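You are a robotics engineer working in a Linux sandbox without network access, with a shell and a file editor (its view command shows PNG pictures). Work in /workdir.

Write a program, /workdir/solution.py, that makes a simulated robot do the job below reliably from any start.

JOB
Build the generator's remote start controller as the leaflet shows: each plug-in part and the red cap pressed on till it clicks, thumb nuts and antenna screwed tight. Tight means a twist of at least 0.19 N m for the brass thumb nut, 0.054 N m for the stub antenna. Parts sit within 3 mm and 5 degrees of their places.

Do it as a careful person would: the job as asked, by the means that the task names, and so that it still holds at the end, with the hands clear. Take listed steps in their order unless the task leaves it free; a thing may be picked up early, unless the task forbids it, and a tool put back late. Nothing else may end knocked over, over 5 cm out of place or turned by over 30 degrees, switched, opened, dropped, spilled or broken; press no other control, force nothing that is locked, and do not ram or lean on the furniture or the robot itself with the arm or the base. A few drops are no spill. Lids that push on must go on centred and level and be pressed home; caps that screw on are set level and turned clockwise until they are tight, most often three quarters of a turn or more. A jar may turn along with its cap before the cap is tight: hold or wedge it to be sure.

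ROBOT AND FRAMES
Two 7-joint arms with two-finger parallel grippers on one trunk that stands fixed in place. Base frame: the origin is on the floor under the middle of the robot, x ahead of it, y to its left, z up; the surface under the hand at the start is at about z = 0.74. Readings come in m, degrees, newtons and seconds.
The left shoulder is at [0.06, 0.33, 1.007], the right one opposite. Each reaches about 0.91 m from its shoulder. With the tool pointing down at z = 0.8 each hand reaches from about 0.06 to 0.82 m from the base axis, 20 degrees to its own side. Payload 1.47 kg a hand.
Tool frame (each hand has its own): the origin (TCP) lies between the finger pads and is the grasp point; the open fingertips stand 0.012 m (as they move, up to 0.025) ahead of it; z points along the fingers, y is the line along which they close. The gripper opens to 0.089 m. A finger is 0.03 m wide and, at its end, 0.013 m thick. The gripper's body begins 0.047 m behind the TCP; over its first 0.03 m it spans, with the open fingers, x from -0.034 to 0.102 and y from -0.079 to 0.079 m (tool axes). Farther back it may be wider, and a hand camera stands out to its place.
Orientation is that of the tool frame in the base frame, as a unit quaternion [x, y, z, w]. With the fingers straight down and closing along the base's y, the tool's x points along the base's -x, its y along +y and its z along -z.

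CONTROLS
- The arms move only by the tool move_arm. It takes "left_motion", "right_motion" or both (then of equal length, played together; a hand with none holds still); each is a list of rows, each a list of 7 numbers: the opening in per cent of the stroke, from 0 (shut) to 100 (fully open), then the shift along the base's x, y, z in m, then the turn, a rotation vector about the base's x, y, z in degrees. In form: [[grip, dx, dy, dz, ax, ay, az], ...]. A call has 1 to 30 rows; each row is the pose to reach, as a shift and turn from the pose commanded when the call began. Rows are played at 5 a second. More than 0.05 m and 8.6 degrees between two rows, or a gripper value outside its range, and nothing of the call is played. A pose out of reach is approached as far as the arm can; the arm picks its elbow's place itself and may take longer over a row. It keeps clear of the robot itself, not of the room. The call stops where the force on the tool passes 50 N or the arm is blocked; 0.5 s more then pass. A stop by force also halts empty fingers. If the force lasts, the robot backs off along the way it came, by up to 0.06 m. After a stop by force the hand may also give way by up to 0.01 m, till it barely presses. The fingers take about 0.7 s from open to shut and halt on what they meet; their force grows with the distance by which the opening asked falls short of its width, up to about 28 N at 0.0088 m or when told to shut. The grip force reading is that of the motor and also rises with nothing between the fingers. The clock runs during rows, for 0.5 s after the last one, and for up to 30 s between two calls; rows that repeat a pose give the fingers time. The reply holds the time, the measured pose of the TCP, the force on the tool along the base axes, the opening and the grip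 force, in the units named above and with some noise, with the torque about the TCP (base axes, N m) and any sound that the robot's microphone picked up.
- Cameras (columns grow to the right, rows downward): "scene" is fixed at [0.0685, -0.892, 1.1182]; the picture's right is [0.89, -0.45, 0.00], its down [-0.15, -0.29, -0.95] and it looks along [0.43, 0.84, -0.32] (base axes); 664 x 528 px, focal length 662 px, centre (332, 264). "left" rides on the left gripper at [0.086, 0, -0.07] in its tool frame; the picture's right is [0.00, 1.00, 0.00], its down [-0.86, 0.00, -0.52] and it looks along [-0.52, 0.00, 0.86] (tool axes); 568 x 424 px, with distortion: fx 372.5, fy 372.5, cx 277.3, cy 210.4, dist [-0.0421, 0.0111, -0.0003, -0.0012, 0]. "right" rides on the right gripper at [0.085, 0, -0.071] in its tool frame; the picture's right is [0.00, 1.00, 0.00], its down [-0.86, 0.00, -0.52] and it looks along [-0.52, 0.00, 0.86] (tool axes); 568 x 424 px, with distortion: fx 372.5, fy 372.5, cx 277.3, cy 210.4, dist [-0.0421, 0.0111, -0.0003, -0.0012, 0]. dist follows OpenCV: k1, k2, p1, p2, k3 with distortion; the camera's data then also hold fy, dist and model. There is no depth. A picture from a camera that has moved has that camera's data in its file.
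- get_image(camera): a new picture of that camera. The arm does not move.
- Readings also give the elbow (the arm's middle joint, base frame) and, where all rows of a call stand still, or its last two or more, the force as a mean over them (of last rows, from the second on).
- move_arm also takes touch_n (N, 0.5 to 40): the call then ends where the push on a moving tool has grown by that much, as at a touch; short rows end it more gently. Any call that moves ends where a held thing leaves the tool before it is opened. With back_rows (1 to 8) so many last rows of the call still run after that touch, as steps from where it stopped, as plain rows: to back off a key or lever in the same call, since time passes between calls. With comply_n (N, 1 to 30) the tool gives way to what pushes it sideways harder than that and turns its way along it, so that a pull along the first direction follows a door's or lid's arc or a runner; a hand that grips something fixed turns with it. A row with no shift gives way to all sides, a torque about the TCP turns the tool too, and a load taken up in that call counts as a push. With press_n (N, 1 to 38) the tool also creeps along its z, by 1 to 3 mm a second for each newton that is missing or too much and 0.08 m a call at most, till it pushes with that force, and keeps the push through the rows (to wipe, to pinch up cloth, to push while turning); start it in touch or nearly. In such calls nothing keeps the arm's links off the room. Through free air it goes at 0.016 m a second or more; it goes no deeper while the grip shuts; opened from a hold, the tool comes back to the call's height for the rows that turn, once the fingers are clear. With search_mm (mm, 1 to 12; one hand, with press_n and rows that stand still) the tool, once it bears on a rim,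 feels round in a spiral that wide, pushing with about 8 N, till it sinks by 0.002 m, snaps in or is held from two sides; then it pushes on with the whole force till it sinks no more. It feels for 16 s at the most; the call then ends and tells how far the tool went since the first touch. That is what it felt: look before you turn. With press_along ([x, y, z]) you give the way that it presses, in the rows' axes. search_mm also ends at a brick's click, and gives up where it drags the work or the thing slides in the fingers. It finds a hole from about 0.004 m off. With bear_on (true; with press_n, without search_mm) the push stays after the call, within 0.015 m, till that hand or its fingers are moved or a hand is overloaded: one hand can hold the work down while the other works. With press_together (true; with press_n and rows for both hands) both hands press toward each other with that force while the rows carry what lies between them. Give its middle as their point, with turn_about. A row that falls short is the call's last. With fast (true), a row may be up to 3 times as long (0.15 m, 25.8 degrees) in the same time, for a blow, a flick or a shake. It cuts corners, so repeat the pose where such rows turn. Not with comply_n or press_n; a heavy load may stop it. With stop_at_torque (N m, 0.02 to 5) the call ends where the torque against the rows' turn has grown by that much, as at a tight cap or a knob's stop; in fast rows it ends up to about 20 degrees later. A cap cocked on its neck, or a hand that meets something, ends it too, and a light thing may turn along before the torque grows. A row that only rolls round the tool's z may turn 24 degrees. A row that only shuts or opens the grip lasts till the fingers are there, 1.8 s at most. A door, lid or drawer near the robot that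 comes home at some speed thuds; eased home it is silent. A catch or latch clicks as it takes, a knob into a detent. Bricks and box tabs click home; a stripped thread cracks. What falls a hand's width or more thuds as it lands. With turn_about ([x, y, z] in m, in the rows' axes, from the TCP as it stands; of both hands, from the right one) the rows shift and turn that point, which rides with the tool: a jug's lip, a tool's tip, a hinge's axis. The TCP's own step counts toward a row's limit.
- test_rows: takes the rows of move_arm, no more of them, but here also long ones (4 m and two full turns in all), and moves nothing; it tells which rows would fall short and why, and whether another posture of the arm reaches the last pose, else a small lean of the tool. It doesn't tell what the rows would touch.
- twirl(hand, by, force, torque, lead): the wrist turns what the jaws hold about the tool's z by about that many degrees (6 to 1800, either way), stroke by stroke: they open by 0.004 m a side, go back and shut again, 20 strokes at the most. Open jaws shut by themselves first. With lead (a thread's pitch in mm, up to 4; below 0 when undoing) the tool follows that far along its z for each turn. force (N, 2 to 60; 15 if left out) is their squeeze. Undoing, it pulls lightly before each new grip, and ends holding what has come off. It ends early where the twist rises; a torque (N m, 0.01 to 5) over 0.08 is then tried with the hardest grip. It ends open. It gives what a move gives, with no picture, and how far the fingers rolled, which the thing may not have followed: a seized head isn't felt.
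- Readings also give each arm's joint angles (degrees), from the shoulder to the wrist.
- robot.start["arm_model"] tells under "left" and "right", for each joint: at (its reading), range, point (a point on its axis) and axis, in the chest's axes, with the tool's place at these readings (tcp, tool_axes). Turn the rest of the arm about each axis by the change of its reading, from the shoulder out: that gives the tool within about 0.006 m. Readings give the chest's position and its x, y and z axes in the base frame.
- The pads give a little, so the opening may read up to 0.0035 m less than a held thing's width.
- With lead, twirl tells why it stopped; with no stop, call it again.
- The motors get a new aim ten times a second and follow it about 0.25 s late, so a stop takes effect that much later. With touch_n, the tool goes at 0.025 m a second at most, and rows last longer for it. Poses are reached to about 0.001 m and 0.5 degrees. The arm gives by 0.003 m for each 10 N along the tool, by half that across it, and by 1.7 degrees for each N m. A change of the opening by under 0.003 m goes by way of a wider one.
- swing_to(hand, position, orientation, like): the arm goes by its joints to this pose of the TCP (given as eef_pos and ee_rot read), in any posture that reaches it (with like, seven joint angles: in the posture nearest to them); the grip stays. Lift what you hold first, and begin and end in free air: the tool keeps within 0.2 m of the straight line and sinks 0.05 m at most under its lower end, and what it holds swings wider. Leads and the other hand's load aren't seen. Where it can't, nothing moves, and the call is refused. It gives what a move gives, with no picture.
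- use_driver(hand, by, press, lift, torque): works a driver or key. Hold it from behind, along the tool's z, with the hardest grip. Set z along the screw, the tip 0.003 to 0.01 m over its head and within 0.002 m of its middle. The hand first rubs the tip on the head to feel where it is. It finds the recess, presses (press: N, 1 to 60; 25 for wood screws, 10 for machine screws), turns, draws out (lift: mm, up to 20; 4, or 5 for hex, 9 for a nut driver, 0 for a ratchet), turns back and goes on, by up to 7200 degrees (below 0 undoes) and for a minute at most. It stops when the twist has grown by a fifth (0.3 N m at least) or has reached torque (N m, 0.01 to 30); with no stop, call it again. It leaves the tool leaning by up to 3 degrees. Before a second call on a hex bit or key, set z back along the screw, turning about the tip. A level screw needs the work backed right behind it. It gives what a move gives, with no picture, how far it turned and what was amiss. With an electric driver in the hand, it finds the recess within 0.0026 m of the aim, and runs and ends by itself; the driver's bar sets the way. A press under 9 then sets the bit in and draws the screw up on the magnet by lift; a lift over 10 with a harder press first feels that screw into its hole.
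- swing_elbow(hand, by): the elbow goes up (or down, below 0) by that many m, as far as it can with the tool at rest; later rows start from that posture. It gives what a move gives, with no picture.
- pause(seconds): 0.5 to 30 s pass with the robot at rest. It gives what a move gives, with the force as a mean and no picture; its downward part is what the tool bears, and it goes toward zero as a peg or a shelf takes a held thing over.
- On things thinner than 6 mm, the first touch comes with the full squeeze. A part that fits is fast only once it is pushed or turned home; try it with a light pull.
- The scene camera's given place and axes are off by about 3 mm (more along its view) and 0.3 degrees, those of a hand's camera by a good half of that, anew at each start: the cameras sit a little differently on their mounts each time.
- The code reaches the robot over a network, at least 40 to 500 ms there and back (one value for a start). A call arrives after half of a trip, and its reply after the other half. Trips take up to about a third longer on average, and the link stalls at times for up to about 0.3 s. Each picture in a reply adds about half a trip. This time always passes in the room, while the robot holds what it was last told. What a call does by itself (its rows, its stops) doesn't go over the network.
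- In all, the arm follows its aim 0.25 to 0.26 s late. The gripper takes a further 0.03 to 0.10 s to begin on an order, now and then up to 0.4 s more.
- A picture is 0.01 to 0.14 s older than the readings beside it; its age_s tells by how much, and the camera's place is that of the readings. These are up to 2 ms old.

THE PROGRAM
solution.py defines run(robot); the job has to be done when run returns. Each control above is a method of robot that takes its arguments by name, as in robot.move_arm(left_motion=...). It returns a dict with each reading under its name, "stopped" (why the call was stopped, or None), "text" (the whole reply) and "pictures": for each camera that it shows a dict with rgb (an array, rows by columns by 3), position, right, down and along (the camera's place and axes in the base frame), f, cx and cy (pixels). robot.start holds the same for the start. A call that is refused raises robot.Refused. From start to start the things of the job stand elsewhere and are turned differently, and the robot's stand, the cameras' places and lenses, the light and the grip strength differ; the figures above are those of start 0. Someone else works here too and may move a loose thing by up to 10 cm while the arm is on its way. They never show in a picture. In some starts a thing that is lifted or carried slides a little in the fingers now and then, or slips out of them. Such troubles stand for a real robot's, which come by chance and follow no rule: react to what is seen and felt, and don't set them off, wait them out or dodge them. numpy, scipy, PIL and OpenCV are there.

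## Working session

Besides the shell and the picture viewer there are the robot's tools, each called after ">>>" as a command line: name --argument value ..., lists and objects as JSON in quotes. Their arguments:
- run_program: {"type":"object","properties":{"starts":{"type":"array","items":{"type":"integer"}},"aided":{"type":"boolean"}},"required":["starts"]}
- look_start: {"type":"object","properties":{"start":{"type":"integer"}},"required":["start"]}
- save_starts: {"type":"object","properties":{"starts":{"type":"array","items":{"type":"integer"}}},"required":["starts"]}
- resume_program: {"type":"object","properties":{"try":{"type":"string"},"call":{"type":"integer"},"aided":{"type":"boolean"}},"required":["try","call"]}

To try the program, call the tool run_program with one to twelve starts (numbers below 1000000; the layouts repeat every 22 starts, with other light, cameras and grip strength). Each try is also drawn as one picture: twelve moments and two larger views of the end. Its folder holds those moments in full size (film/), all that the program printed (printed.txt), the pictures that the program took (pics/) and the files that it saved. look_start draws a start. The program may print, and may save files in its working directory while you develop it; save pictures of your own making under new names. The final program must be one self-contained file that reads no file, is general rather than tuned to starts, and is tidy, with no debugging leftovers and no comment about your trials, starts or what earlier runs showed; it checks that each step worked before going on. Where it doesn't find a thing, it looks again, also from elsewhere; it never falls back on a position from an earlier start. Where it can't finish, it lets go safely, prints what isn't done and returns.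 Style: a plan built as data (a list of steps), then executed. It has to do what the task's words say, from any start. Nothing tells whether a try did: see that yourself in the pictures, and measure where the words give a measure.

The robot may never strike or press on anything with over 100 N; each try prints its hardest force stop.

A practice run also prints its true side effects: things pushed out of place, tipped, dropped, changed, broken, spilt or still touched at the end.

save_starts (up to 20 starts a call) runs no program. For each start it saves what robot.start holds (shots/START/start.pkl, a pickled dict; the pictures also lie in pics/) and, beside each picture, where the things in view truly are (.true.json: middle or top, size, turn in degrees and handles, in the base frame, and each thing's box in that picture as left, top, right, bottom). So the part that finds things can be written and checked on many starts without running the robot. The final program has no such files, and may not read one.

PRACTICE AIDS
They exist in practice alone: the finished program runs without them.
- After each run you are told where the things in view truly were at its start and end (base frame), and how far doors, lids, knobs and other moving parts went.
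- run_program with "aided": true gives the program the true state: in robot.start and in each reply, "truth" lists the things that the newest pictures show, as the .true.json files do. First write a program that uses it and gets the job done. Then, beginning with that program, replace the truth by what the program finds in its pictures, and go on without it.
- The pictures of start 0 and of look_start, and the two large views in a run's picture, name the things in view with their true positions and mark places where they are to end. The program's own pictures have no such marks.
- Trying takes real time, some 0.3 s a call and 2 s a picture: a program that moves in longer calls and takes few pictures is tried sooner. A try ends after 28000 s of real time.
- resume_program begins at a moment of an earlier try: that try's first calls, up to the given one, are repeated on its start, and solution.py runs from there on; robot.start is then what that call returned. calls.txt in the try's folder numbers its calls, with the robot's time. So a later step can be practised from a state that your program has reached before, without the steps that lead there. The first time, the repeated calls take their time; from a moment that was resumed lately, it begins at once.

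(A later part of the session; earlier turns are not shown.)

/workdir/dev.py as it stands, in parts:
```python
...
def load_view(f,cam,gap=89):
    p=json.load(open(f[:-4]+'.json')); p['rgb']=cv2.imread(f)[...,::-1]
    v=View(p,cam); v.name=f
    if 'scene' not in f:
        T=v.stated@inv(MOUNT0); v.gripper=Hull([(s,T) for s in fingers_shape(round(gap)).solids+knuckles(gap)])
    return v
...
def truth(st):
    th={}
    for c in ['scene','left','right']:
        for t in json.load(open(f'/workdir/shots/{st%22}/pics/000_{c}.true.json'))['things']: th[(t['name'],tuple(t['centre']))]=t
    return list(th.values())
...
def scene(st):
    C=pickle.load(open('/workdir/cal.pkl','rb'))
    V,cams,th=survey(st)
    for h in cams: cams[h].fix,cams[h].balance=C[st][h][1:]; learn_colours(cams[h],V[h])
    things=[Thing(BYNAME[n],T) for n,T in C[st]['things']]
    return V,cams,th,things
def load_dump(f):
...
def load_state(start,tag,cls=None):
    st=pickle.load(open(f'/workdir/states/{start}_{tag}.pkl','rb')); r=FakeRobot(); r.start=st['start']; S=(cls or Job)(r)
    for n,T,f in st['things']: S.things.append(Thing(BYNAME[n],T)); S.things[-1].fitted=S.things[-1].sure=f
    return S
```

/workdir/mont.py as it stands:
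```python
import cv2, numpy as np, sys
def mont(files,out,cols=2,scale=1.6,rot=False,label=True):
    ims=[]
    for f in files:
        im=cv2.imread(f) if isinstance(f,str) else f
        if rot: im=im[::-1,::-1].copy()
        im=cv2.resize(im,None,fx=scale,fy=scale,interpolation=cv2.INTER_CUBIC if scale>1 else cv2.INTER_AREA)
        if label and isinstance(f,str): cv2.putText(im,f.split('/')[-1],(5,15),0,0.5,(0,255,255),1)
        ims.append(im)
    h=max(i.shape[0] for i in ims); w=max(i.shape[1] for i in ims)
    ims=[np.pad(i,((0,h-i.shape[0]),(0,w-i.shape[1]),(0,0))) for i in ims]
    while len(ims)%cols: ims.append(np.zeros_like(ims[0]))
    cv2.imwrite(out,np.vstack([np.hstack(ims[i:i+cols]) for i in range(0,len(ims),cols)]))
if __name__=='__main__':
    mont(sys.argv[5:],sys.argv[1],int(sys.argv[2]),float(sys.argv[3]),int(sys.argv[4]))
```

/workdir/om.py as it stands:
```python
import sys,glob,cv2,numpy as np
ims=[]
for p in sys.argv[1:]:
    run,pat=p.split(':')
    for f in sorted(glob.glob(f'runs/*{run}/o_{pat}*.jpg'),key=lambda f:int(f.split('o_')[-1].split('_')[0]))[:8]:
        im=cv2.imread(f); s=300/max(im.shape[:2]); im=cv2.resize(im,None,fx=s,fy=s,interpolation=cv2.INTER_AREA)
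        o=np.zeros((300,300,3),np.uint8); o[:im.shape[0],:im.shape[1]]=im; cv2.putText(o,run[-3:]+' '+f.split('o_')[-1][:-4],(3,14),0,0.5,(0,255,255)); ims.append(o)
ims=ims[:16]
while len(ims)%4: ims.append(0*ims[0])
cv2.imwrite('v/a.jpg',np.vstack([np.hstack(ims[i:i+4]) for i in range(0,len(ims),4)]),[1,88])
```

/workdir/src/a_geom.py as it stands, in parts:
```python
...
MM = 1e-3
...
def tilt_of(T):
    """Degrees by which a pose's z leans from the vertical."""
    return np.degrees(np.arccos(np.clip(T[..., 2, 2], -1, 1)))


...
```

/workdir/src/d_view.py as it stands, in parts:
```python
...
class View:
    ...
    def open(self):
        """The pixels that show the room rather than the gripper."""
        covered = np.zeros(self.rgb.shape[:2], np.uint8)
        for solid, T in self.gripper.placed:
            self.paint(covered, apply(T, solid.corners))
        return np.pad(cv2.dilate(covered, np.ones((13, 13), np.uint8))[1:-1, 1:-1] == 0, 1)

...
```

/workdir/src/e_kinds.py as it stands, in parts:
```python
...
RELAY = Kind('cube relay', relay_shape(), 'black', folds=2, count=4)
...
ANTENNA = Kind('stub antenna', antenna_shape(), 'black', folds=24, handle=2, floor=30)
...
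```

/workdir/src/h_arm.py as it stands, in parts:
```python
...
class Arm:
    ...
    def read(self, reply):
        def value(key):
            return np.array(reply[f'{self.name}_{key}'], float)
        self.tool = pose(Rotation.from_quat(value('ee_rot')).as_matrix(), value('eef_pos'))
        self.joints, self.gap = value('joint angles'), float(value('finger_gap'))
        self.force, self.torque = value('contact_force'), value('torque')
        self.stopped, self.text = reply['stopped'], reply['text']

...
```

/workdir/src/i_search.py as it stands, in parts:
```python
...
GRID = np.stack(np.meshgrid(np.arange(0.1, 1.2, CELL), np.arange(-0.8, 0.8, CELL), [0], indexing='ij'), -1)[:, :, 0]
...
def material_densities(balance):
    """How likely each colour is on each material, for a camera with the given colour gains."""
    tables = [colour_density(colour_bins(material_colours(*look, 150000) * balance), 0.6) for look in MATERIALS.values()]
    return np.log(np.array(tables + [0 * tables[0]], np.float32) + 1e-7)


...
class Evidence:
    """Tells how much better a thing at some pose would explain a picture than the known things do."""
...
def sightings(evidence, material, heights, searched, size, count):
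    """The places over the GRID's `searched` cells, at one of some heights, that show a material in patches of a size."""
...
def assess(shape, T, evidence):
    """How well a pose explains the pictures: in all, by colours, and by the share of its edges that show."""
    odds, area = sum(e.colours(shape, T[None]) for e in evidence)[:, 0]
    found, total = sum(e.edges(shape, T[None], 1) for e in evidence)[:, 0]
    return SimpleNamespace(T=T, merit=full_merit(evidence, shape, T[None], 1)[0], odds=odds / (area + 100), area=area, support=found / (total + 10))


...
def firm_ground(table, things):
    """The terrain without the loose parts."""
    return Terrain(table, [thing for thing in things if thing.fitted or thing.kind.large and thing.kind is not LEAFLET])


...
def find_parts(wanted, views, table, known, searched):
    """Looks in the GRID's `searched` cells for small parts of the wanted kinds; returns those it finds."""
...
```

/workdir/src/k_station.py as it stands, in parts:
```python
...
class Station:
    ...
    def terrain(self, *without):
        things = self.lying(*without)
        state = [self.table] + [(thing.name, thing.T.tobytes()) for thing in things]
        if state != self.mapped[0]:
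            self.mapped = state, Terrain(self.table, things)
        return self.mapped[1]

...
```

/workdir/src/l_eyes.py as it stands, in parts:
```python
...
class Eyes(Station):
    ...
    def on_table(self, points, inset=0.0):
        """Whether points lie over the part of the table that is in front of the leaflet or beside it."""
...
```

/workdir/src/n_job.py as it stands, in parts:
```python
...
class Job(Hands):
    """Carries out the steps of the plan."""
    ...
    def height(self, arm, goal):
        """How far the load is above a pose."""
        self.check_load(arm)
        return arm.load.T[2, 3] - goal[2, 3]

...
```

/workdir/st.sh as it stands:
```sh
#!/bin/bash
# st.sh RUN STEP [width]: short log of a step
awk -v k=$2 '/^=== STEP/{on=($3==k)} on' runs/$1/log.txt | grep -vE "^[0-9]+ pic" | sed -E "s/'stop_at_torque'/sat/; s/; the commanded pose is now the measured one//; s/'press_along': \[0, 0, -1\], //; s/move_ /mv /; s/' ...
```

View /workdir/v/a.jpg

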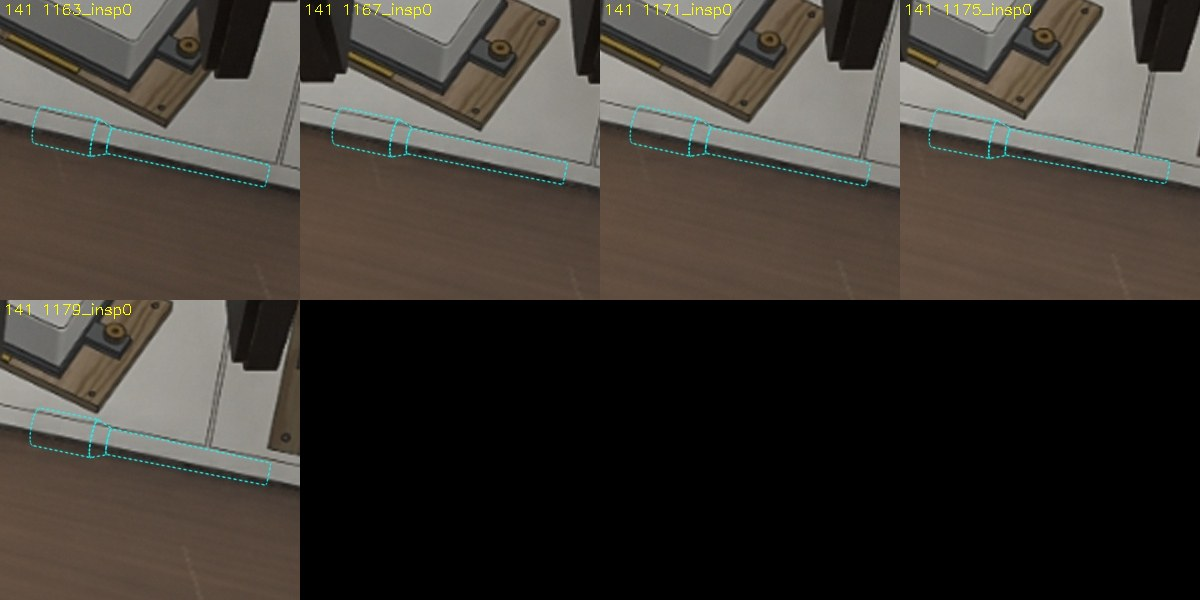

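```bash
cd /workdir; cat >> dev.py <<'EOF'
def load_survey(run,start):
    st=pickle.load(open(f'/workdir/states/{start}_s-1.pkl','rb')); S=load_state(start,'s-1'); cams={}
    for a,(fix,bal,room,*_) in zip(S.arms,st['arms']):
        a.camera.fix,a.camera.balance,a.camera.room=fix,bal,room; a.camera.materials=material_densities(bal); cams[a.name]=a.camera
    fs=[f for f in sorted(glob.glob(f'/workdir/runs/{run}/pics/*.png')) if 'scene' not in f and int(os.path.basename(f).split('_')[0])<=st['n']]
    return S,[load_view(f,cams[f[:-4].split('_')[-1]]) for f in fs]
EOF
ls runs/022_start141/pics | head -8; cat > t22.py <<'EOF'
exec(open('dev.py').read())
for n in (1163,1179):
    d=load_dump(f'runs/022_start141/d_{n}_insp.pkl'); ev=[Evidence(v,d['things']) for v in d['views']]
    f=assess(ANTENNA.shape,d['T'],ev); print(f.odds,f.area,f.support,f.merit)
S,views=load_survey('022_start141',141); print(len(views))
large=[t for t in S.things if t.kind.large or t.kind.key!='black']
lp=locate_part
def spy(kind,point,near,terrain,others,thorough=True):
    f=lp(kind,point,near,terrain,others,thorough); print(kind.name[:7],(point*1e3).round(),thorough,len(near),'odds %.1f area %d sup %.2f merit %d'%(f.odds,f.area,f.support,f.merit),round(float(tilt_of(f.T)))); return f
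locate_part=spy
views=views[:28]
for t in find_parts([RELAY]*4+[ANTENNA],views,0.74,large,S.on_table(GRID)): print(t.name,t.centre)
EOF
python3 t22.py
```

```text
000_left.json
000_left.png
000_right.json
000_right.png
000_scene.json
000_scene.png
006_right.json
006_right.png
-0.003623288 862.53284 0.14348942 -359.54858
0.19325012 882.40515 0.36438125 624.8609
33
cube re [ 716. -388.  757.] False 4 odds 3.3 area 4602 sup 0.46 merit 20201 90
stub an [ 716. -388.  757.] False 4 odds 1.3 area 2856 sup 0.12 merit 2287 93
cube re [ 468. -228.  759.] False 4 odds 2.4 area 3466 sup 0.52 merit 12851 0
stub an [ 468. -228.  759.] False 4 odds 1.3 area 2656 sup 0.11 merit 1649 0
cube re [ 360. -416.  757.] False 4 odds 2.4 area 3517 sup 0.60 merit 14116 0
stub an [ 360. -416.  757.] False 4 odds 1.9 area 3103 sup 0.07 merit 3826 93
cube re [ 500. -588.  747.] False 3 odds 2.3 area 3273 sup 0.51 merit 11819 90
stub an [ 500. -588.  747.] False 3 odds 1.0 area 1519 sup 0.09 merit 264 0
cube re [828.  -8. 747.] False 4 odds 0.7 area 4837 sup 0.08 merit 488 90
stub an [828.  -8. 747.] False 4 odds 1.6 area 3221 sup 0.26 merit 5478 93
cube re [828.  -8. 747.] True 4 odds 0.5 area 3524 sup 0.15 merit 583 90
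stub an [828.  -8. 747.] True 4 odds 1.6 area 3096 sup 0.28 merit 5592 93
cube re [ 828. -148.  747.] False 4 odds 0.4 area 3345 sup 0.14 merit 110 0
stub an [ 828. -148.  747.] False 4 odds 1.0 area 2641 sup 0.24 merit 2735 93
cube re [ 828. -148.  747.] True 4 odds -0.5 area 861 sup 0.46 merit 788 37
stub an [ 828. -148.  747.] True 4 odds 1.2 area 2442 sup 0.23 merit 2862 93
cube re [828. -88. 747.] False 4 odds 0.8 area 3599 sup 0.07 merit 45 90
stub an [828. -88. 747.] False 4 odds 1.5 area 2365 sup 0.28 merit 4182 93
cube re [828. -88. 747.] True 4 odds 0.8 area 3587 sup 0.11 merit 1356 90
stub an [828. -88. 747.] True 4 odds 1.5 area 2401 sup 0.28 merit 4096 93
cube re [ 800. -196.  747.] False 4 odds -0.2 area 2530 sup 0.18 merit -1125 0
stub an [ 800. -196.  747.] False 4 odds 0.7 area 3134 sup 0.20 merit 1402 93
cube re [ 800. -196.  747.] True 4 odds -0.1 area 2316 sup 0.34 merit 844 55
stub an [ 800. -196.  747.] True 4 odds 0.6 area 3180 sup 0.21 merit 1576 93
cube re [ 768. -192.  747.] False 4 odds -0.2 area 2226 sup 0.17 merit -1151 0
stub an [ 768. -192.  747.] False 4 odds 0.7 area 3022 sup 0.19 merit 1430 93
cube re [ 768. -192.  747.] True 4 odds -0.0 area 1594 sup 0.32 merit 700 55
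stub an [ 768. -192.  747.] True 4 odds 0.8 area 2949 sup 0.17 merit 1554 93
cube re [760. -48. 817.] False 2 odds 0.9 area 1544 sup 0.06 merit 211 90
stub an [760. -48. 817.] False 2 odds 1.4 area 1261 sup 0.35 merit 2488 93
cube re [760. -48. 817.] True 2 odds 0.6 area 1582 sup 0.27 merit 1111 65
stub an [760. -48. 817.] True 2 odds 1.4 area 1256 sup 0.36 merit 2466 93
cube relay [ 0.704 -0.39   0.751]
cube relay [ 0.363 -0.415  0.76 ]
cube relay [ 0.464 -0.227  0.772]
cube relay [ 0.499 -0.582  0.754]
stub antenna [ 0.83  -0.074  0.746]
```

```bash
cd /workdir; cat > t23.py <<'EOF'
exec(open('dev.py').read())
def ranks(tag,views,things,true):
    known=[t for t in things if t.kind.large or t.kind.key!='black']
    ev=[Evidence(v,known) for v in views]; terrain=firm_ground(0.74,known); ground=ndimage.minimum_filter(terrain.height(GRID),3)
    S=Job.__new__(Job); S.things=things; out=[]
    for rises,size in (((7,17,27),0.025),((7,17,27,45,65),0.025),((7,17,27),0.016),((7,40,60),0.012),((35,50,65),0.012)):
        P=sightings(ev,'black',[ground+r*MM for r in rises],S.on_table(GRID),size,30)
        d=np.linalg.norm(P[:,:2]-true[:2],axis=1); k=np.flatnonzero(d<(0.012 if true[2]>0.78 else 0.045)); out.append(k[0] if len(k) else None)
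    print(tag,np.round(true,3),out,flush=True)
for st in (138,139,140,141,142,2211):
    S,views=load_survey(f'022_start{st}',st)
    t=[t for t in truth(st) if 'antenna' in t['name']]
    if t: ranks(st,views[:28],S.things,np.array(t[0]['centre']))
for st in range(0,22,2):
    V,cams,th,things=scene(st); t=[t for t in th if 'antenna' in t['name']]
    if t: ranks(st,V['left']+V['right'],things,np.array(t[0]['centre']))
EOF
timeout 560 python3 t23.py
```

```text
138 [0.725 0.275 0.8  ] [np.int64(3), np.int64(3), np.int64(0), np.int64(0), np.int64(0)]
139 [0.718 0.35  0.8  ] [np.int64(3), np.int64(3), np.int64(1), np.int64(0), np.int64(0)]
140 [0.705 0.361 0.8  ] [np.int64(2), np.int64(2), np.int64(0), np.int64(0), np.int64(0)]
141 [0.675 0.275 0.8  ] [np.int64(2), np.int64(2), np.int64(2), np.int64(0), np.int64(1)]
142 [0.685 0.418 0.8  ] [np.int64(3), np.int64(3), np.int64(0), np.int64(0), np.int64(0)]
2211 [0.723 0.383 0.8  ] [np.int64(2), np.int64(2), np.int64(2), np.int64(0), np.int64(0)]Traceback (most recent call last):
  File "/workdir/t23.py", line 15, in <module>
    V,cams,th,things=scene(st); t=[t for t in th if 'antenna' in t['name']]
                     ~~~~~^^^^
  File "<string>", line 63, in scene
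  File "/workdir/src/i_search.py", line 47, in learn_colours
    bins = np.concatenate([view.bins[::2, ::2][view.open[::2, ::2]] for view in views])
ValueError: need at least one array to concatenate
```

```bash
cd /workdir; ./st.sh 022_start140 15 200 | grep -vE "^[0-9]+ (swing|mv [lr] [0-9.]+ \{n:)" | sed -E 's/ to: \[[^]]*\]//' | cut -c1-185 | head -50; python3 om.py '022_start140:9[5-8]?_hold*'; grep -n "hardest at" runs/022_start139/log.txt | head -1 | cut -c1-330
```

```text
=== STEP 15 clear cover cpu 388
INSPECT red mushroom cap at [541.0 104.0 764.0] tilt 1.9 moved 1.1 support 0.58 cpu 4 TRUTH d [0.1 -0.6 0.4] tilt 2/0 yaw 68/-179
TAKE red mushroom cap left tilt 2 0 firm 1.69 slack 0.0045000000000000005 width 0.038 goal [500 340 740.0] 0
THERE True 1088 4.1 0.41 TRUTH d [0.1 -0.6 0.4] tilt 2/0 yaw 68/-179
886 mv l 2092.9 {touch_n: 5 n: 4} p [541.1 105.4 783.7] F [0.5 0 -1.0] T [0 0 0.01] g 47.1 0.0
888 mv l 2096.7 {touch_n: 15 n: 2} p [541.1 104.5 829.6] F [-0.3 1.0 0.1] T [-0.01 -0.04 0.01] g 37.4 28.3
HOLD [0.1 -0.2 0.1 0.5 -0.1 0.0] 1038 2.2 0.41 TRUTH d [-0.2 -0.9 0.2] tilt 1/2 yaw -0/-83
891 mv l 2102.4 {touch_n: 2 n: 11} p [500.6 340 772.2] F [0 -0.6 0.9] T [-0.04 0.03 -0.01] g 37.4 27.9 STOP11: TOUCH; 
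RELEASE red mushroom cap [501.5 339.99 740.67 -0.12 0.2 0.1]
INSPECT nut at [384.0 -25.0 750.0] tilt 22.3 moved 4.2 support 0.58 cpu 4 
TAKE nut right tilt 6 20 firm 1.52 slack 0.006 width 0.025 goal [549.68 -305.59 760.0] 0
THERE True 524 3.1 0.56 
907 mv r 2144.9 {touch_n: 5 n: 4} p [372.0 -23.4 771.2] F [0.9 0.1 0.2] T [0 -0.01 0.02] g 37.1 0.0
909 mv r 2148.2 {touch_n: 15 n: 2} p [372.9 -25.4 815.8] F [0.2 0.3 0.0] T [-0.02 0.01 0.04] g 24.7 28.0
HOLD [-0.6 -0.1 -0.9 0.8 -7.7 0.5] 518 3.1 0.46 
914 mv r 2159.5 {touch_n: 2 n: 11} p [550 -306.1 791.0] F [0.4 -0.8 0.3] T [0.03 -0.02 0.01] g 24.3 27.9 STOP11: TOUCH; 
RELEASE nut [549.96 -305.0 759.83 0.6 -0.89 80.28]
INSPECT clear cover at [708.0 -43.0 785.0] tilt 0 moved 0.6 support 0.57 cpu 1 TRUTH d [0.6 0 -0.3] tilt 0/0 yaw -94/-94
TAKE clear cover right tilt 5 5 firm 1.68 slack 0.006 width 0.068 goal [495.05 -50.32 760.0] 0
THERE True 0.37 TRUTH d [0.6 0 -0.3] tilt 0/0 yaw -94/-94
929 mv r 2185.1 {touch_n: 5 n: 5} p [705.9 -42.6 831.9] F [-0.1 0.2 -0.1] T [0.02 0.01 0.01] g 80.7 0.0
931 mv r 2190.2 {touch_n: 15 n: 2} p [706.5 -43.0 875.8] F [-0.3 -0.7 -0.5] T [0.01 -0.01 -0.02] g 0 23.0 STOP2: the held thing left the tool
RECOVER the clear cover is not where it was
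INSPECT clear cover at [705.0 -39.0 785.0] tilt 0 moved 0.1 support 0.56 cpu 1 TRUTH d [0.9 0.6 -0.4] tilt 0/0 yaw -97/-96
TAKE clear cover right tilt 5 5 firm 1.68 slack 0.006 width 0.068 goal [495.05 -50.32 760.0] 0
THERE True 0.31 TRUTH d [0.9 0.6 -0.4] tilt 0/0 yaw -97/-96
951 mv r 2233.6 {touch_n: 5 n: 5} p [703.0 -40.5 832.8] F [-0.5 0.6 0.0] T [0 -0.01 -0.03] g 80.2 0.0
953 mv r 2237.5 {touch_n: 15 n: 2} p [702.6 -39.5 877.6] F [-0.1 -0.2 -4.4] T [0 0 0.0] g 70.1 28.1
HOLD [-3.2 -0.2 0.6 -0.2 -3.3 0.7] 7683 0.9 0.19 TRUTH d [3.2 0 -0.9] tilt 3/0 yaw -91/-90
HOLD [0.1 0 0.1 0 0.2 0.0] 7683 0.9 0.16 TRUTH d [4.0 -0.5 -1.0] tilt 0/3 yaw -90/-90
960 mv r 2249.9 {touch_n: 8 n: 4} p [494.2 -49.3 874.6] F [0.6 -0.1 -2.8] T [0.01 -0.07 0.03] g 70.1 27.8
961 mv r 2250.7 {touch_n: 8 n: 1} p [492.3 -50 876.5] F [0 -0.5 -3.1] T [0.02 0.01 0.0] g 70.1 28.0
962 mv r 2251.5 {touch_n: 8 n: 1} p [493.6 -50.4 875.3] F [-0.5 -0.4 -2.5] T [0 -0.01 0.0] g 70.1 27.6
963 mv r 2253.0 {touch_n: 3.5 n: 9} p [493.5 -50.2 869.3] F [0 0 -3.6] T [0.01 0 0.03] g 70.1 27.1 STOP5: TOUCH; 
HEIGHT 17.6 off [0.6 0.3]
964 mv r 2262.8 {press_n: 10 search_mm: 4 n: 2} p [495.9 -53.9 860.4] F [-0.7 -0.3 -2.1] T [-0.08 0.01 0.0] g 70.1 28.2 went: [0.0025 -0.0046 -0.0089] STOP2: sank
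HEIGHT 8.9 off [4.3 1.7]
HOLD [-0.1 0 -0.1 0 0 -0.0] 7683 0.9 0.15 TRUTH d [3.7 -0.5 -1.5] tilt 0/3 yaw -90/-89
969 mv r 2270.7 {touch_n: 8 n: 4} p [493.0 -49.8 876.3] F [-0.7 0 -2.4] T [-0.02 0.02 0.02] g 70.1 27.5
970 mv r 2271.5 {touch_n: 8 n: 1} p [493.6 -50.6 875.2] F [0.4 -0.5 -3.4] T [0.01 -0.03 -0.01] g 70.1 27.6
971 mv r 2272.3 {touch_n: 8 n: 1} p [493.1 -49.1 875.8] F [-1.2 -1.2 -3.3] T [0.02 0.01 0.0] g 70.1 27.6
972 mv r 2273.9 {touch_n: 3.5 n: 10} p [493.5 -48.9 868.8] F [0.5 -0.1 -1.9] T [0.17 -0.01 -0.01] g 70.1 28.2 STOP5: TOUCH; 
HEIGHT 17.2 off [0.7 1.6]
973 mv r 2279.8 {press_n: 10 search_mm: 4 n: 2} p [496.7 -53.8 860.6] F [-0.3 0.4 -1.8] T [-0.05 -0.03 -0.04] g 70.1 28.0 went: [0.0027 -0.005 -0.0081] STOP2: sank
HEIGHT 9.2 off [4.4 1.4]
HOLD [-2.7 0.2 0.2 0.4 -3.1 0.6] 7585 0.9 0.2 TRUTH d [6.6 0.3 -2.1] tilt 3/3 yaw -91/-90
HOLD [-0.2 0.3 0.1 0.2 -0.1 0.1] 7585 0.9 0.25 TRUTH d [6.4 0.5 -1.9] tilt 0/6 yaw -90/-89
980 mv r 2290 {touch_n: 8 n: 4} p [493.3 -51.3 875.2] F [-0.8 0.1 -3.4] T [0 -0.02 -0.01] g 70.1 28.0
981 mv r 2290.8 {touch_n: 8 n: 1} p [492.4 -51.0 876.4] F [0.6 -0.2 -3.3] T [-0.01 0.02 -0.02] g 70.1 27.6
982 mv r 2292.2 {touch_n: 3.5 n: 10} p [492.9 -50.4 870.3] F [-0.3 0.9 -2.8] T [-0.04 -0.07 -0.03] g 70.1 27.8 STOP4: TOUCH; 
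1385:1087 move_ l 2946.4 {'touch_n': 2, 'n': 10, 'to': [0, 0.5, -0.3, -40.0, 0.4, -0.6, -0.0]} p [484.3, 326.9, 769.3] F [-1.5, 0.0, 0.2] T [-0.02, 0.02, 0.01] g 25.7 22.6 stops so far: 1, the hardest at 50 N stopped in row 10 (left hand): the force on the tool passed its limit at 50 N (the readings are from after the stop); the
```

View /workdir/v/a.jpg

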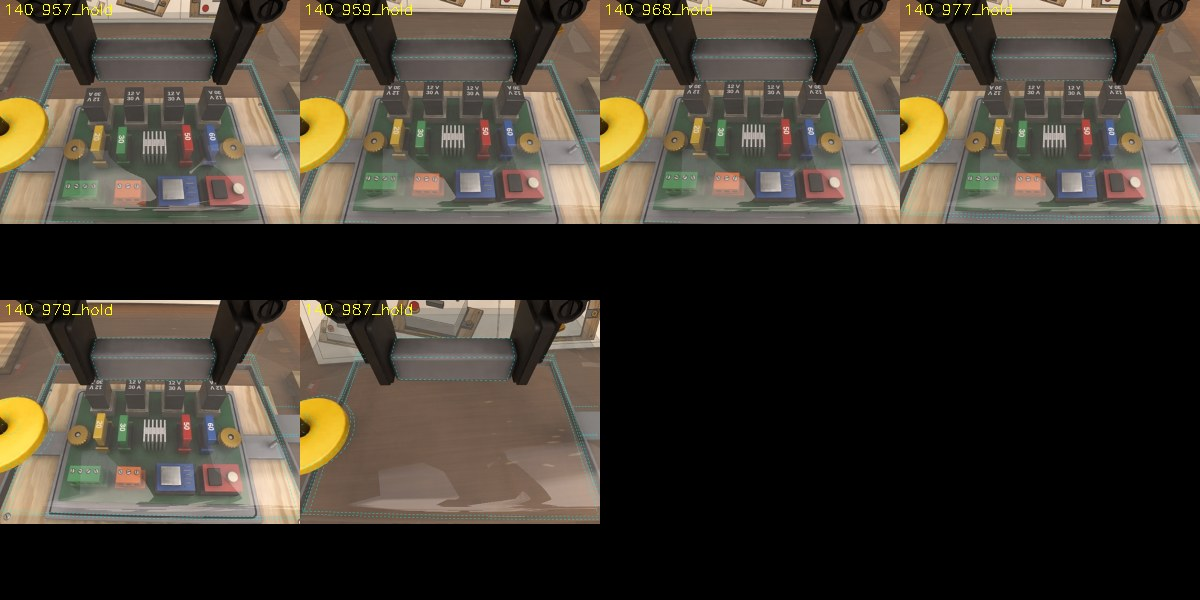

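```bash
cd /workdir; sed -n 1368,1392p runs/022_start139/log.txt | grep -v " pic " | sed -E "s/'//g; s/, / /g; s/stops so far: 1 the hardest at 50 N//" | cut -c1-200; for r in 138:4 139:3 141:4; do ./st.sh 022_start${r%:*} ${r#*:} 200 | grep -B7 "^RECOVER" | grep -vE "swing" | sed -E 's/ T \[[^]]*\]//' | cut -c1-170; echo; done
```

```text
TAKE brass thumb nut left tilt 60 30 firm 0.71 slack 0.006 width 0.025 goal [494.48 335.37 760.3] 90
1073 move_ l 2914.7 {n: 1 to: [42 0.0 0.0 0.0 0.0 0.0 0.0]} p [299.8 449.7 1040.0] F [-0.6 0.3 -0.3] T [0.03 0.03 0.03] g 36.9 0.0
1074 swing r 2919.1  p [299.6 -450.1 1039.6] F [0.3 -0.6 0.0] T [-0.03 0.0 0.03] g 36.2 0.1
1075 swing l 2924.3  p [721.2 -0.9 839.6] F [0.4 -0.5 0.0] T [-0.01 0.0 0.01] g 36.9 0.0
1076 move_ l 2925.6 {n: 1 to: [42 -0.3 0.1 -30.8 0.3 -0.1 0.1]} p [719.9 -0.5 807.0] F [-0.5 -1.1 0.4] T [-0.03 0.02 0.04] g 36.9 0.1
THERE True 478 -0.0 0.46 TRUTH d [174.0 73.9 -30.8] tilt 180/0 yaw 173/123
1078 move_ l 2927.9 {n: 2 to: [42 1.4 -1.2 -22.2 -0.3 0.3 0.1]} p [721.8 -1.1 785.4] F [0.6 0.2 0.4] T [-0.01 -0.03 -0.01] g 36.9 0.0
1079 move_ l 2928.9 {n: 1 to: [42 -0.9 0.3 -1.6 -0.4 -0.2 0.1]} p [720.8 -1.0 784.9] F [-0.8 0.1 0.0] T [-0.02 0.02 -0.02] g 36.9 0.0
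1080 move_ l 2930.1 {n: 1 to: [42 0.1 0.2 -1.1 0.2 -0.2 -0.4]} p [720.7 -0.8 783.2] F [0.1 -0.5 0.5] T [-0.01 -0.05 0.03] g 36.9 0.2
1081 move_ l 2932.0 {touch_n: 5 n: 4 to: [42 0.2 0.0 -15.5 0.3 0.3 0.1]} p [721.2 -2.1 767.7] F [0.3 -0.4 0.0] T [0.02 0.0 0.01] g 36.9 0.1
1082 move_ l 2933.2 {n: 1 to: [0 0.0 0.0 0.0 0.0 0.0 0.0]} p [721.4 -1.8 767.9] F [0.4 -0.4 0.1] T [-0.01 0.0 -0.03] g 25.7 22.4
1083 move_ l 2935.9 {touch_n: 15 n: 2 to: [0 0.0 0.0 45.0 0.0 0.0 0.0]} p [720.3 -1.2 812.5] F [-0.6 -0.2 0.3] T [-0.01 0.0 0.0] g 25.7 22.6
1084 move_ l 2937.9 {n: 1 to: [0 0.0 0.0 30.0 0.0 0.0 0.0]} p [719.5 -1.4 841.6] F [0.3 -1.1 0.7] T [-0.02 -0.02 -0.02] g 25.7 23.0
1085 swing l 2942.0  p [484.1 326.7 806.6] F [-0.8 -0.2 0.0] T [-0.01 0.02 0.01] g 25.7 22.9
HOLD [0.2 -0.0 0.2 -0.2 0.8 -0.1] 487 -0.3 0.39 TRUTH d [-45.6 427.2 17.0] tilt 91/0 yaw -145/123
1087 move_ l 2946.4 {touch_n: 2 n: 10 to: [0 0.5 -0.3 -40.0 0.4 -0.6 -0.0]} p [484.3 326.9 769.3] F [-1.5 0.0 0.2] T [-0.02 0.02 0.01] g 25.7 22.6  stopped in row 10 (left hand): the force on the tool
RELEASE brass thumb nut [494.72 335.59 757.73 -31.35 86.04 31.58]
1088 move_ l 2947.7 {n: 1 to: [36 0.0 0.0 0.0 0.0 0.0 0.0]} p [484.3 326.9 769.2] F [0.2 -0.4 -0.6] T [-0.02 -0.02 -0.01] g 31.3 0.1 
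1089 move_ l 2949.3 {n: 3 to: [36 0.0 0.0 45.0 0.0 0.0 0.0]} p [484.0 326.7 814.8] F [0.7 0.0 0.2] T [-0.02 0.03 -0.01] g 31.3 0.0 
1090 swing l 2954.9  p [483.3 349.7 843.9] F [0.4 0.1 0.1] T [0.02 -0.04 0.03] g 31.3 0.1 
1091 move_ l 2955.9 {n: 1 to: [36 0.0 0.0 0.0 0.0 0.0 0.0]} p [483.4 349.6 843.9] F [0.2 -0.3 -0.2] T [-0.01 0.0 0.0] g 31.3 0.0 
1093 swing l 2962.5  p [490.8 322.1 843.9] F [0.5 0.8 -0.5] T [0.01 0.03 0.02] g 31.3 0.1 
337 mv r 1077.7 {n: 1 to: [61 0 0 0 0 0 0.0]} p [748.2 -309.3 872.9] F [0.5 -0.8 -0.2] g 53.7 0.0
THERE True 812 3.5 0.66 TRUTH d [-0.8 0.6 -0.4] tilt 87/87 yaw 92/-89
340 mv r 1083.3 {n: 2 to: [61 0.7 0.3 -25.0 -0.1 -0.1 0.0]} p [829.8 -305.9 779.3] F [0.1 0.1 0.3] g 53.7 0.1
341 mv r 1084.7 {touch_n: 5 n: 3 to: [61 0.2 -0.1 -10.3 0 0 -0.2]} p [830.5 -306.5 769.1] F [0.3 -0.1 -0.3] g 53.7 0.2
342 mv r 1086.0 {n: 1 to: [0 0 0 0 0 0 0.0]} p [831.5 -306.6 772.1] F [-0.7 0.1 3.3] g 22.0 28.1
343 mv r 1087.3 {n: 1 to: [61 0 0 0 0 0 0.0]} p [830.4 -306.3 768.5] F [-0.2 -0.1 -0.4] g 53.9 0.0
RECOVER the fingers did not close on the green blade fuse as they should

THERE True 725 2.9 0.41 TRUTH d [0 0.7 -0.4] tilt 87/87 yaw 71/-108
358 mv r 1126.9 {n: 2 to: [61 0.7 -0.9 -25.5 0.2 -0.1 0.0]} p [421.7 -400.8 775.2] F [0.2 0.1 0.0] g 53.8 0.1
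359 mv r 1128.0 {n: 1 to: [61 -0.4 1.5 1.2 -0.3 0 -0.1]} p [421.7 -399.4 776.1] F [0 -0.3 -0.3] g 53.8 0.1
360 mv r 1129.5 {touch_n: 5 n: 3 to: [61 -0.4 0.1 -10.1 0.2 -0.1 -0.2]} p [421.0 -399.2 766.9] F [-0.1 0.3 -0.2] g 53.8 0.0
361 mv r 1131.0 {n: 1 to: [0 0 0 0 0 0 0.0]} p [421.5 -399.1 768.3] F [-0.7 0.5 3.4] g 23.1 23.0
362 mv r 1132.5 {n: 1 to: [61 0 0 0 0 0 0.0]} p [421.0 -399.2 767.1] F [-0.3 0.7 -0.2] g 54.3 0.1
RECOVER the fingers did not close on the yellow blade fuse as they should
--
THERE True 592 3.0 0.35 TRUTH d [0.3 0.7 -0.4] tilt 87/87 yaw 95/-85
373 mv r 1158.5 {n: 2 to: [53 0.1 -0.7 -25.5 0 -0.1 0.1]} p [427.4 -388.0 776.1] F [0.6 0.4 0.3] g 47.2 0.0
374 mv r 1159.6 {n: 1 to: [53 -0.3 0.4 1.0 -0.1 -0.1 0.1]} p [427.2 -386.8 777.3] F [-0.6 0.1 0.1] g 47.2 0.0
375 mv r 1160.7 {n: 1 to: [53 -0.1 -0.8 -0.2 -0.1 0 -0.0]} p [427.1 -388.0 777.1] F [0.6 0.6 -1.0] g 47.2 0.1
376 mv r 1162.2 {touch_n: 5 n: 3 to: [53 0 0.4 -10.5 0.5 -0.1 -0.5]} p [427.0 -387.7 767.9] F [-0.5 0.2 0.5] g 47.2 0.1
377 mv r 1163.7 {n: 1 to: [0 0 0 0 0 0 0.0]} p [427.2 -387.8 768.9] F [0.1 0.1 3.2] g 22.8 23.3
378 mv r 1165.0 {n: 1 to: [53 0 0 0 0 0 0.0]} p [426.9 -387.7 767.4] F [-0.1 -0.3 0.2] g 46.5 0.1
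RECOVER the fingers did not close on the yellow blade fuse as they should

423 mv r 1130.6 {n: 1 to: [43 0 0 0 0 0 0.0]} p [464.0 -293.0 837.9] F [-0.1 0.6 -0.7] g 38.7 0.1
THERE True 806 1.1 0.48 TRUTH d [-0.1 0.1 -0.4] tilt 87/87 yaw -88/-88
426 mv r 1133.8 {n: 2 to: [43 0.8 -0.7 -24.9 0 0 -0.1]} p [464.2 -276.4 782.2] F [-0.6 0.2 0.2] g 38.7 0.1
427 mv r 1134.5 {n: 1 to: [43 -0.9 -0.2 -1.0 0.1 0.1 -0.0]} p [463.2 -276.4 780.3] F [0.2 0.1 -0.1] g 38.7 0.0
428 mv r 1135.3 {n: 1 to: [43 0.1 -0.2 0.9 0.1 0 -0.1]} p [463.2 -277.8 780.5] F [-0.6 0.7 0.9] g 38.7 0.0
429 mv r 1136.6 {touch_n: 5 n: 2 to: [43 0.1 1.2 -9.0 0.1 0.1 -0.1]} p [464.2 -275.9 774.5] F [-0.2 0.2 -0.5] g 38.7 0.1 STOP2: TOUCH; 
RECOVER the fingers met something on their way down to the green blade fuse
```

```bash
cd /workdir; ls; wc -l src/*; cat mk.sh; cat src/h_arm.py
```

```text
__pycache__
ba.py
cal.pkl
colours.pkl
crop.py
crops.py
dat.py
dev.py
dims0.pkl
dims1.pkl
fake.py
fix.pkl
fix2.pkl
fix3.pkl
insp.py
insp_res.pkl
lg.sh
mem.txt
mk.sh
mont.py
old
om.py
parts.pkl
pics
runs
shots
solution.py
src
st.sh
start0
states
t1.py
t10.py
t11.py
t12.py
t13.py
t14.py
t15.py
t16.py
t17.py
t18.py
t19.py
t2.py
t20.py
t21.py
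t22.py
t23.py
t3.py
t4.py
t5.py
t6.py
t7.py
t8.py
t9.py
t_kin.py
v
x_all.py
x_cal.py
x_common.py
x_data.py
x_dev.py
x_geo.py
x_geo2.py
x_survey.py
x_survey2.py
x_t1.py
x_t2.py
x_t3.py
x_t4.py
x_t5.py
x_t6.py
   105 src/a_geom.py
   199 src/b_shape.py
   154 src/c_models.py
   209 src/d_view.py
    65 src/e_kinds.py
    76 src/f_terrain.py
    65 src/g_kin.py
   129 src/h_arm.py
   362 src/i_search.py
   217 src/j_grips.py
    98 src/k_station.py
   193 src/l_eyes.py
   130 src/m_hands.py
   300 src/n_job.py
  2302 total
#!/bin/bash
cd /workdir
( echo "import os; os.environ['OMP_NUM_THREADS']=os.environ['OPENBLAS_NUM_THREADS']='1'"; cat src/[a-y]_*.py x_dev.py "$@" ) > solution.py
python3 -m py_compile solution.py && wc -l solution.py

# ---------------------------------------------------------------- an arm

STROKE = 88.9 * MM


class Trouble(Exception):
    """Something did not go as planned."""


class Refusal(Trouble):
    """The robot would not carry out a call."""


class Arm:
    """One arm with its gripper and camera."""

    def __init__(self, robot, name):
        start = robot.start
        self.robot, self.name, self.side = robot, name, 1 if name == 'left' else -1
        self.kinematics = Kinematics(start['arm_model'][name], pose(np.array(start['chest axes']).T, start['chest position']))
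        self.camera = Camera()
        self.read(start)
        self.first_view = self.view(start)
        self.mount = inv(self.tool) @ self.first_view.stated
        self.opening = self.gap
        self.load = self.hold = self.source = None
        self.clicked = False

    def read(self, reply):
        def value(key):
            return np.array(reply[f'{self.name}_{key}'], float)
        self.tool = pose(Rotation.from_quat(value('ee_rot')).as_matrix(), value('eef_pos'))
        self.joints, self.gap = value('joint angles'), float(value('finger_gap'))
        self.force, self.torque = value('contact_force'), value('torque')
        self.stopped, self.text = reply['stopped'], reply['text']

    def call(self, control, **arguments):
        try:
            reply = getattr(self.robot, control)(**arguments)
        except self.robot.Refused as refusal:
            raise Refusal(f'{control} was refused: {refusal}') from None
        self.clicked |= bool(re.search('heard:.*(snap|click)', reply['text']))
        if control != 'get_image':
            self.read(reply)
        return reply

    def play(self, steps, openings=None, **options):
        """Plays steps (shifts and turns from where the tool stands) as the rows of one call."""
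        steps = np.asarray(steps, float)
        grips = np.clip(100 * np.broadcast_to(self.opening if openings is None else openings, len(steps)) / STROKE, 0, 100)
        rows = np.c_[grips, steps[:, :3], np.degrees(steps[:, 3:])].tolist()
        self.call('move_arm', **{f'{self.name}_motion': rows}, **{key: value for key, value in options.items() if value})

    def move(self, target, speed=0.2, rest=0, **options):
        """Moves the tool straight to a pose, and stays there for `rest` rows."""
        while True:
            step = step_between(self.tool, target)
            count = max(1, math.ceil(np.linalg.norm(step[:3]) / (0.2 * speed)), math.ceil(math.degrees(np.linalg.norm(step[3:])) / 8))
            shares = np.minimum(np.arange(1, count + rest + 1) / count, 1)
            self.play(shares[:30, None] * step, **options)
            if len(shares) <= 30 or self.stopped:
                return

    def settle(self, target, speed=0.1, **options):
        """Moves to a pose, and corrects what the arm misses it by."""
        for _ in range(3):
            self.move(target, speed, **options)
            if self.stopped or np.linalg.norm(self.force) > 6 or distance(self.tool, target) < 0.7 * MM and angle_between(self.tool, target) < 0.4:
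                return

    def press(self, force, **options):
        """Pushes the tool straight down with a force."""
        self.play(np.zeros((2 if options else 5, 6)), press_n=force, press_along=[0, 0, -1], **options)

    def tighten(self, degrees, torque, **options):
        """Turns what is between the fingers clockwise; tells after how many degrees the twist rose to the torque, if it did."""
        self.call('twirl', hand=self.name, by=degrees, force=15, torque=torque, **options)
        return float(re.search(r'rolled: *(-?[\d.]+)', self.text)[1]) if 'rose to the torque' in self.text else math.inf

    def move_by(self, offset, **options):
        self.move(shift(*offset) @ self.tool, **options)

    def set_opening(self, opening):
        self.opening = opening
        self.play(np.zeros((1, 6)))

    def swing(self, target, joints):
        self.call('swing_to', hand=self.name, position=target[:3, 3].tolist(),
                  orientation=Rotation.from_matrix(target[:3, :3]).as_quat().tolist(), like=joints.tolist())

    def view(self, reply):
        gripper = fingers_shape(round(self.gap / MM)).solids + knuckles(self.gap / MM)
        return View(reply['pictures'][self.name], self.camera, Hull([(solid, self.tool) for solid in gripper]))

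    def picture(self):
        reply = self.call('get_image', camera=self.name)
        self.tool = View(reply['pictures'][self.name], self.camera).stated @ inv(self.mount)
        return self.view(reply)

    def looking(self, point, reach, elevation, azimuth):
        """The tool's pose at which the camera looks at a point from `reach` away."""
        along = heading(azimuth) * math.cos(math.radians(elevation)) - Z * math.sin(math.radians(elevation))
        right = heading(azimuth + 90)
        return pose(np.array([right, np.cross(along, right), along]).T, point - reach * along) @ inv(self.mount)

    def spine(self, joints):
        """Points around the forearm and the wrist in each posture."""
        _, points, _ = self.kinematics.forward(joints)
        shares = np.linspace(0, 1, 9)[:, None]
        spine = np.concatenate([points[:, None, a] * (1 - shares) + points[:, None, b] * shares for a, b in ((3, 4), (4, 6))], 1)
        return (spine[:, :, None] + 0.05 * np.array([X, -X, Y, -Y, -Z])).reshape(len(joints), -1, 3)

    def room(self, terrain, joints):
        """The clearance of the arm, the gripper and its load in each posture."""
        tools = self.kinematics.forward(joints)[0]
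        parts = [self.spine(joints), apply(tools, gripper_outline(round(self.gap / MM)))]
        if self.load:
            parts.append(apply(tools @ self.hold, self.load.shape.outside[::3]))
        return terrain.room(np.concatenate(parts, 1))

    def ease(self, terrain, tools):
        """How well the arm reaches each pose and the space above it (0 at best; minus infinity: not at all)."""
        joints, reached = self.kinematics.inverse(tools)
        above, lifted = self.kinematics.inverse(shift(z=0.06) @ tools, joints, rounds=10)
        low, high = self.kinematics.limits.T
        margin = np.min([np.minimum(q - low, high - q)[:, 1:].min(1) for q in (joints, above)], 0)
        clear = terrain.room(self.spine(joints)) > 8 * MM
        return np.where(reached & lifted & clear, np.minimum(margin - 25, 0) / 25, -np.inf)
```

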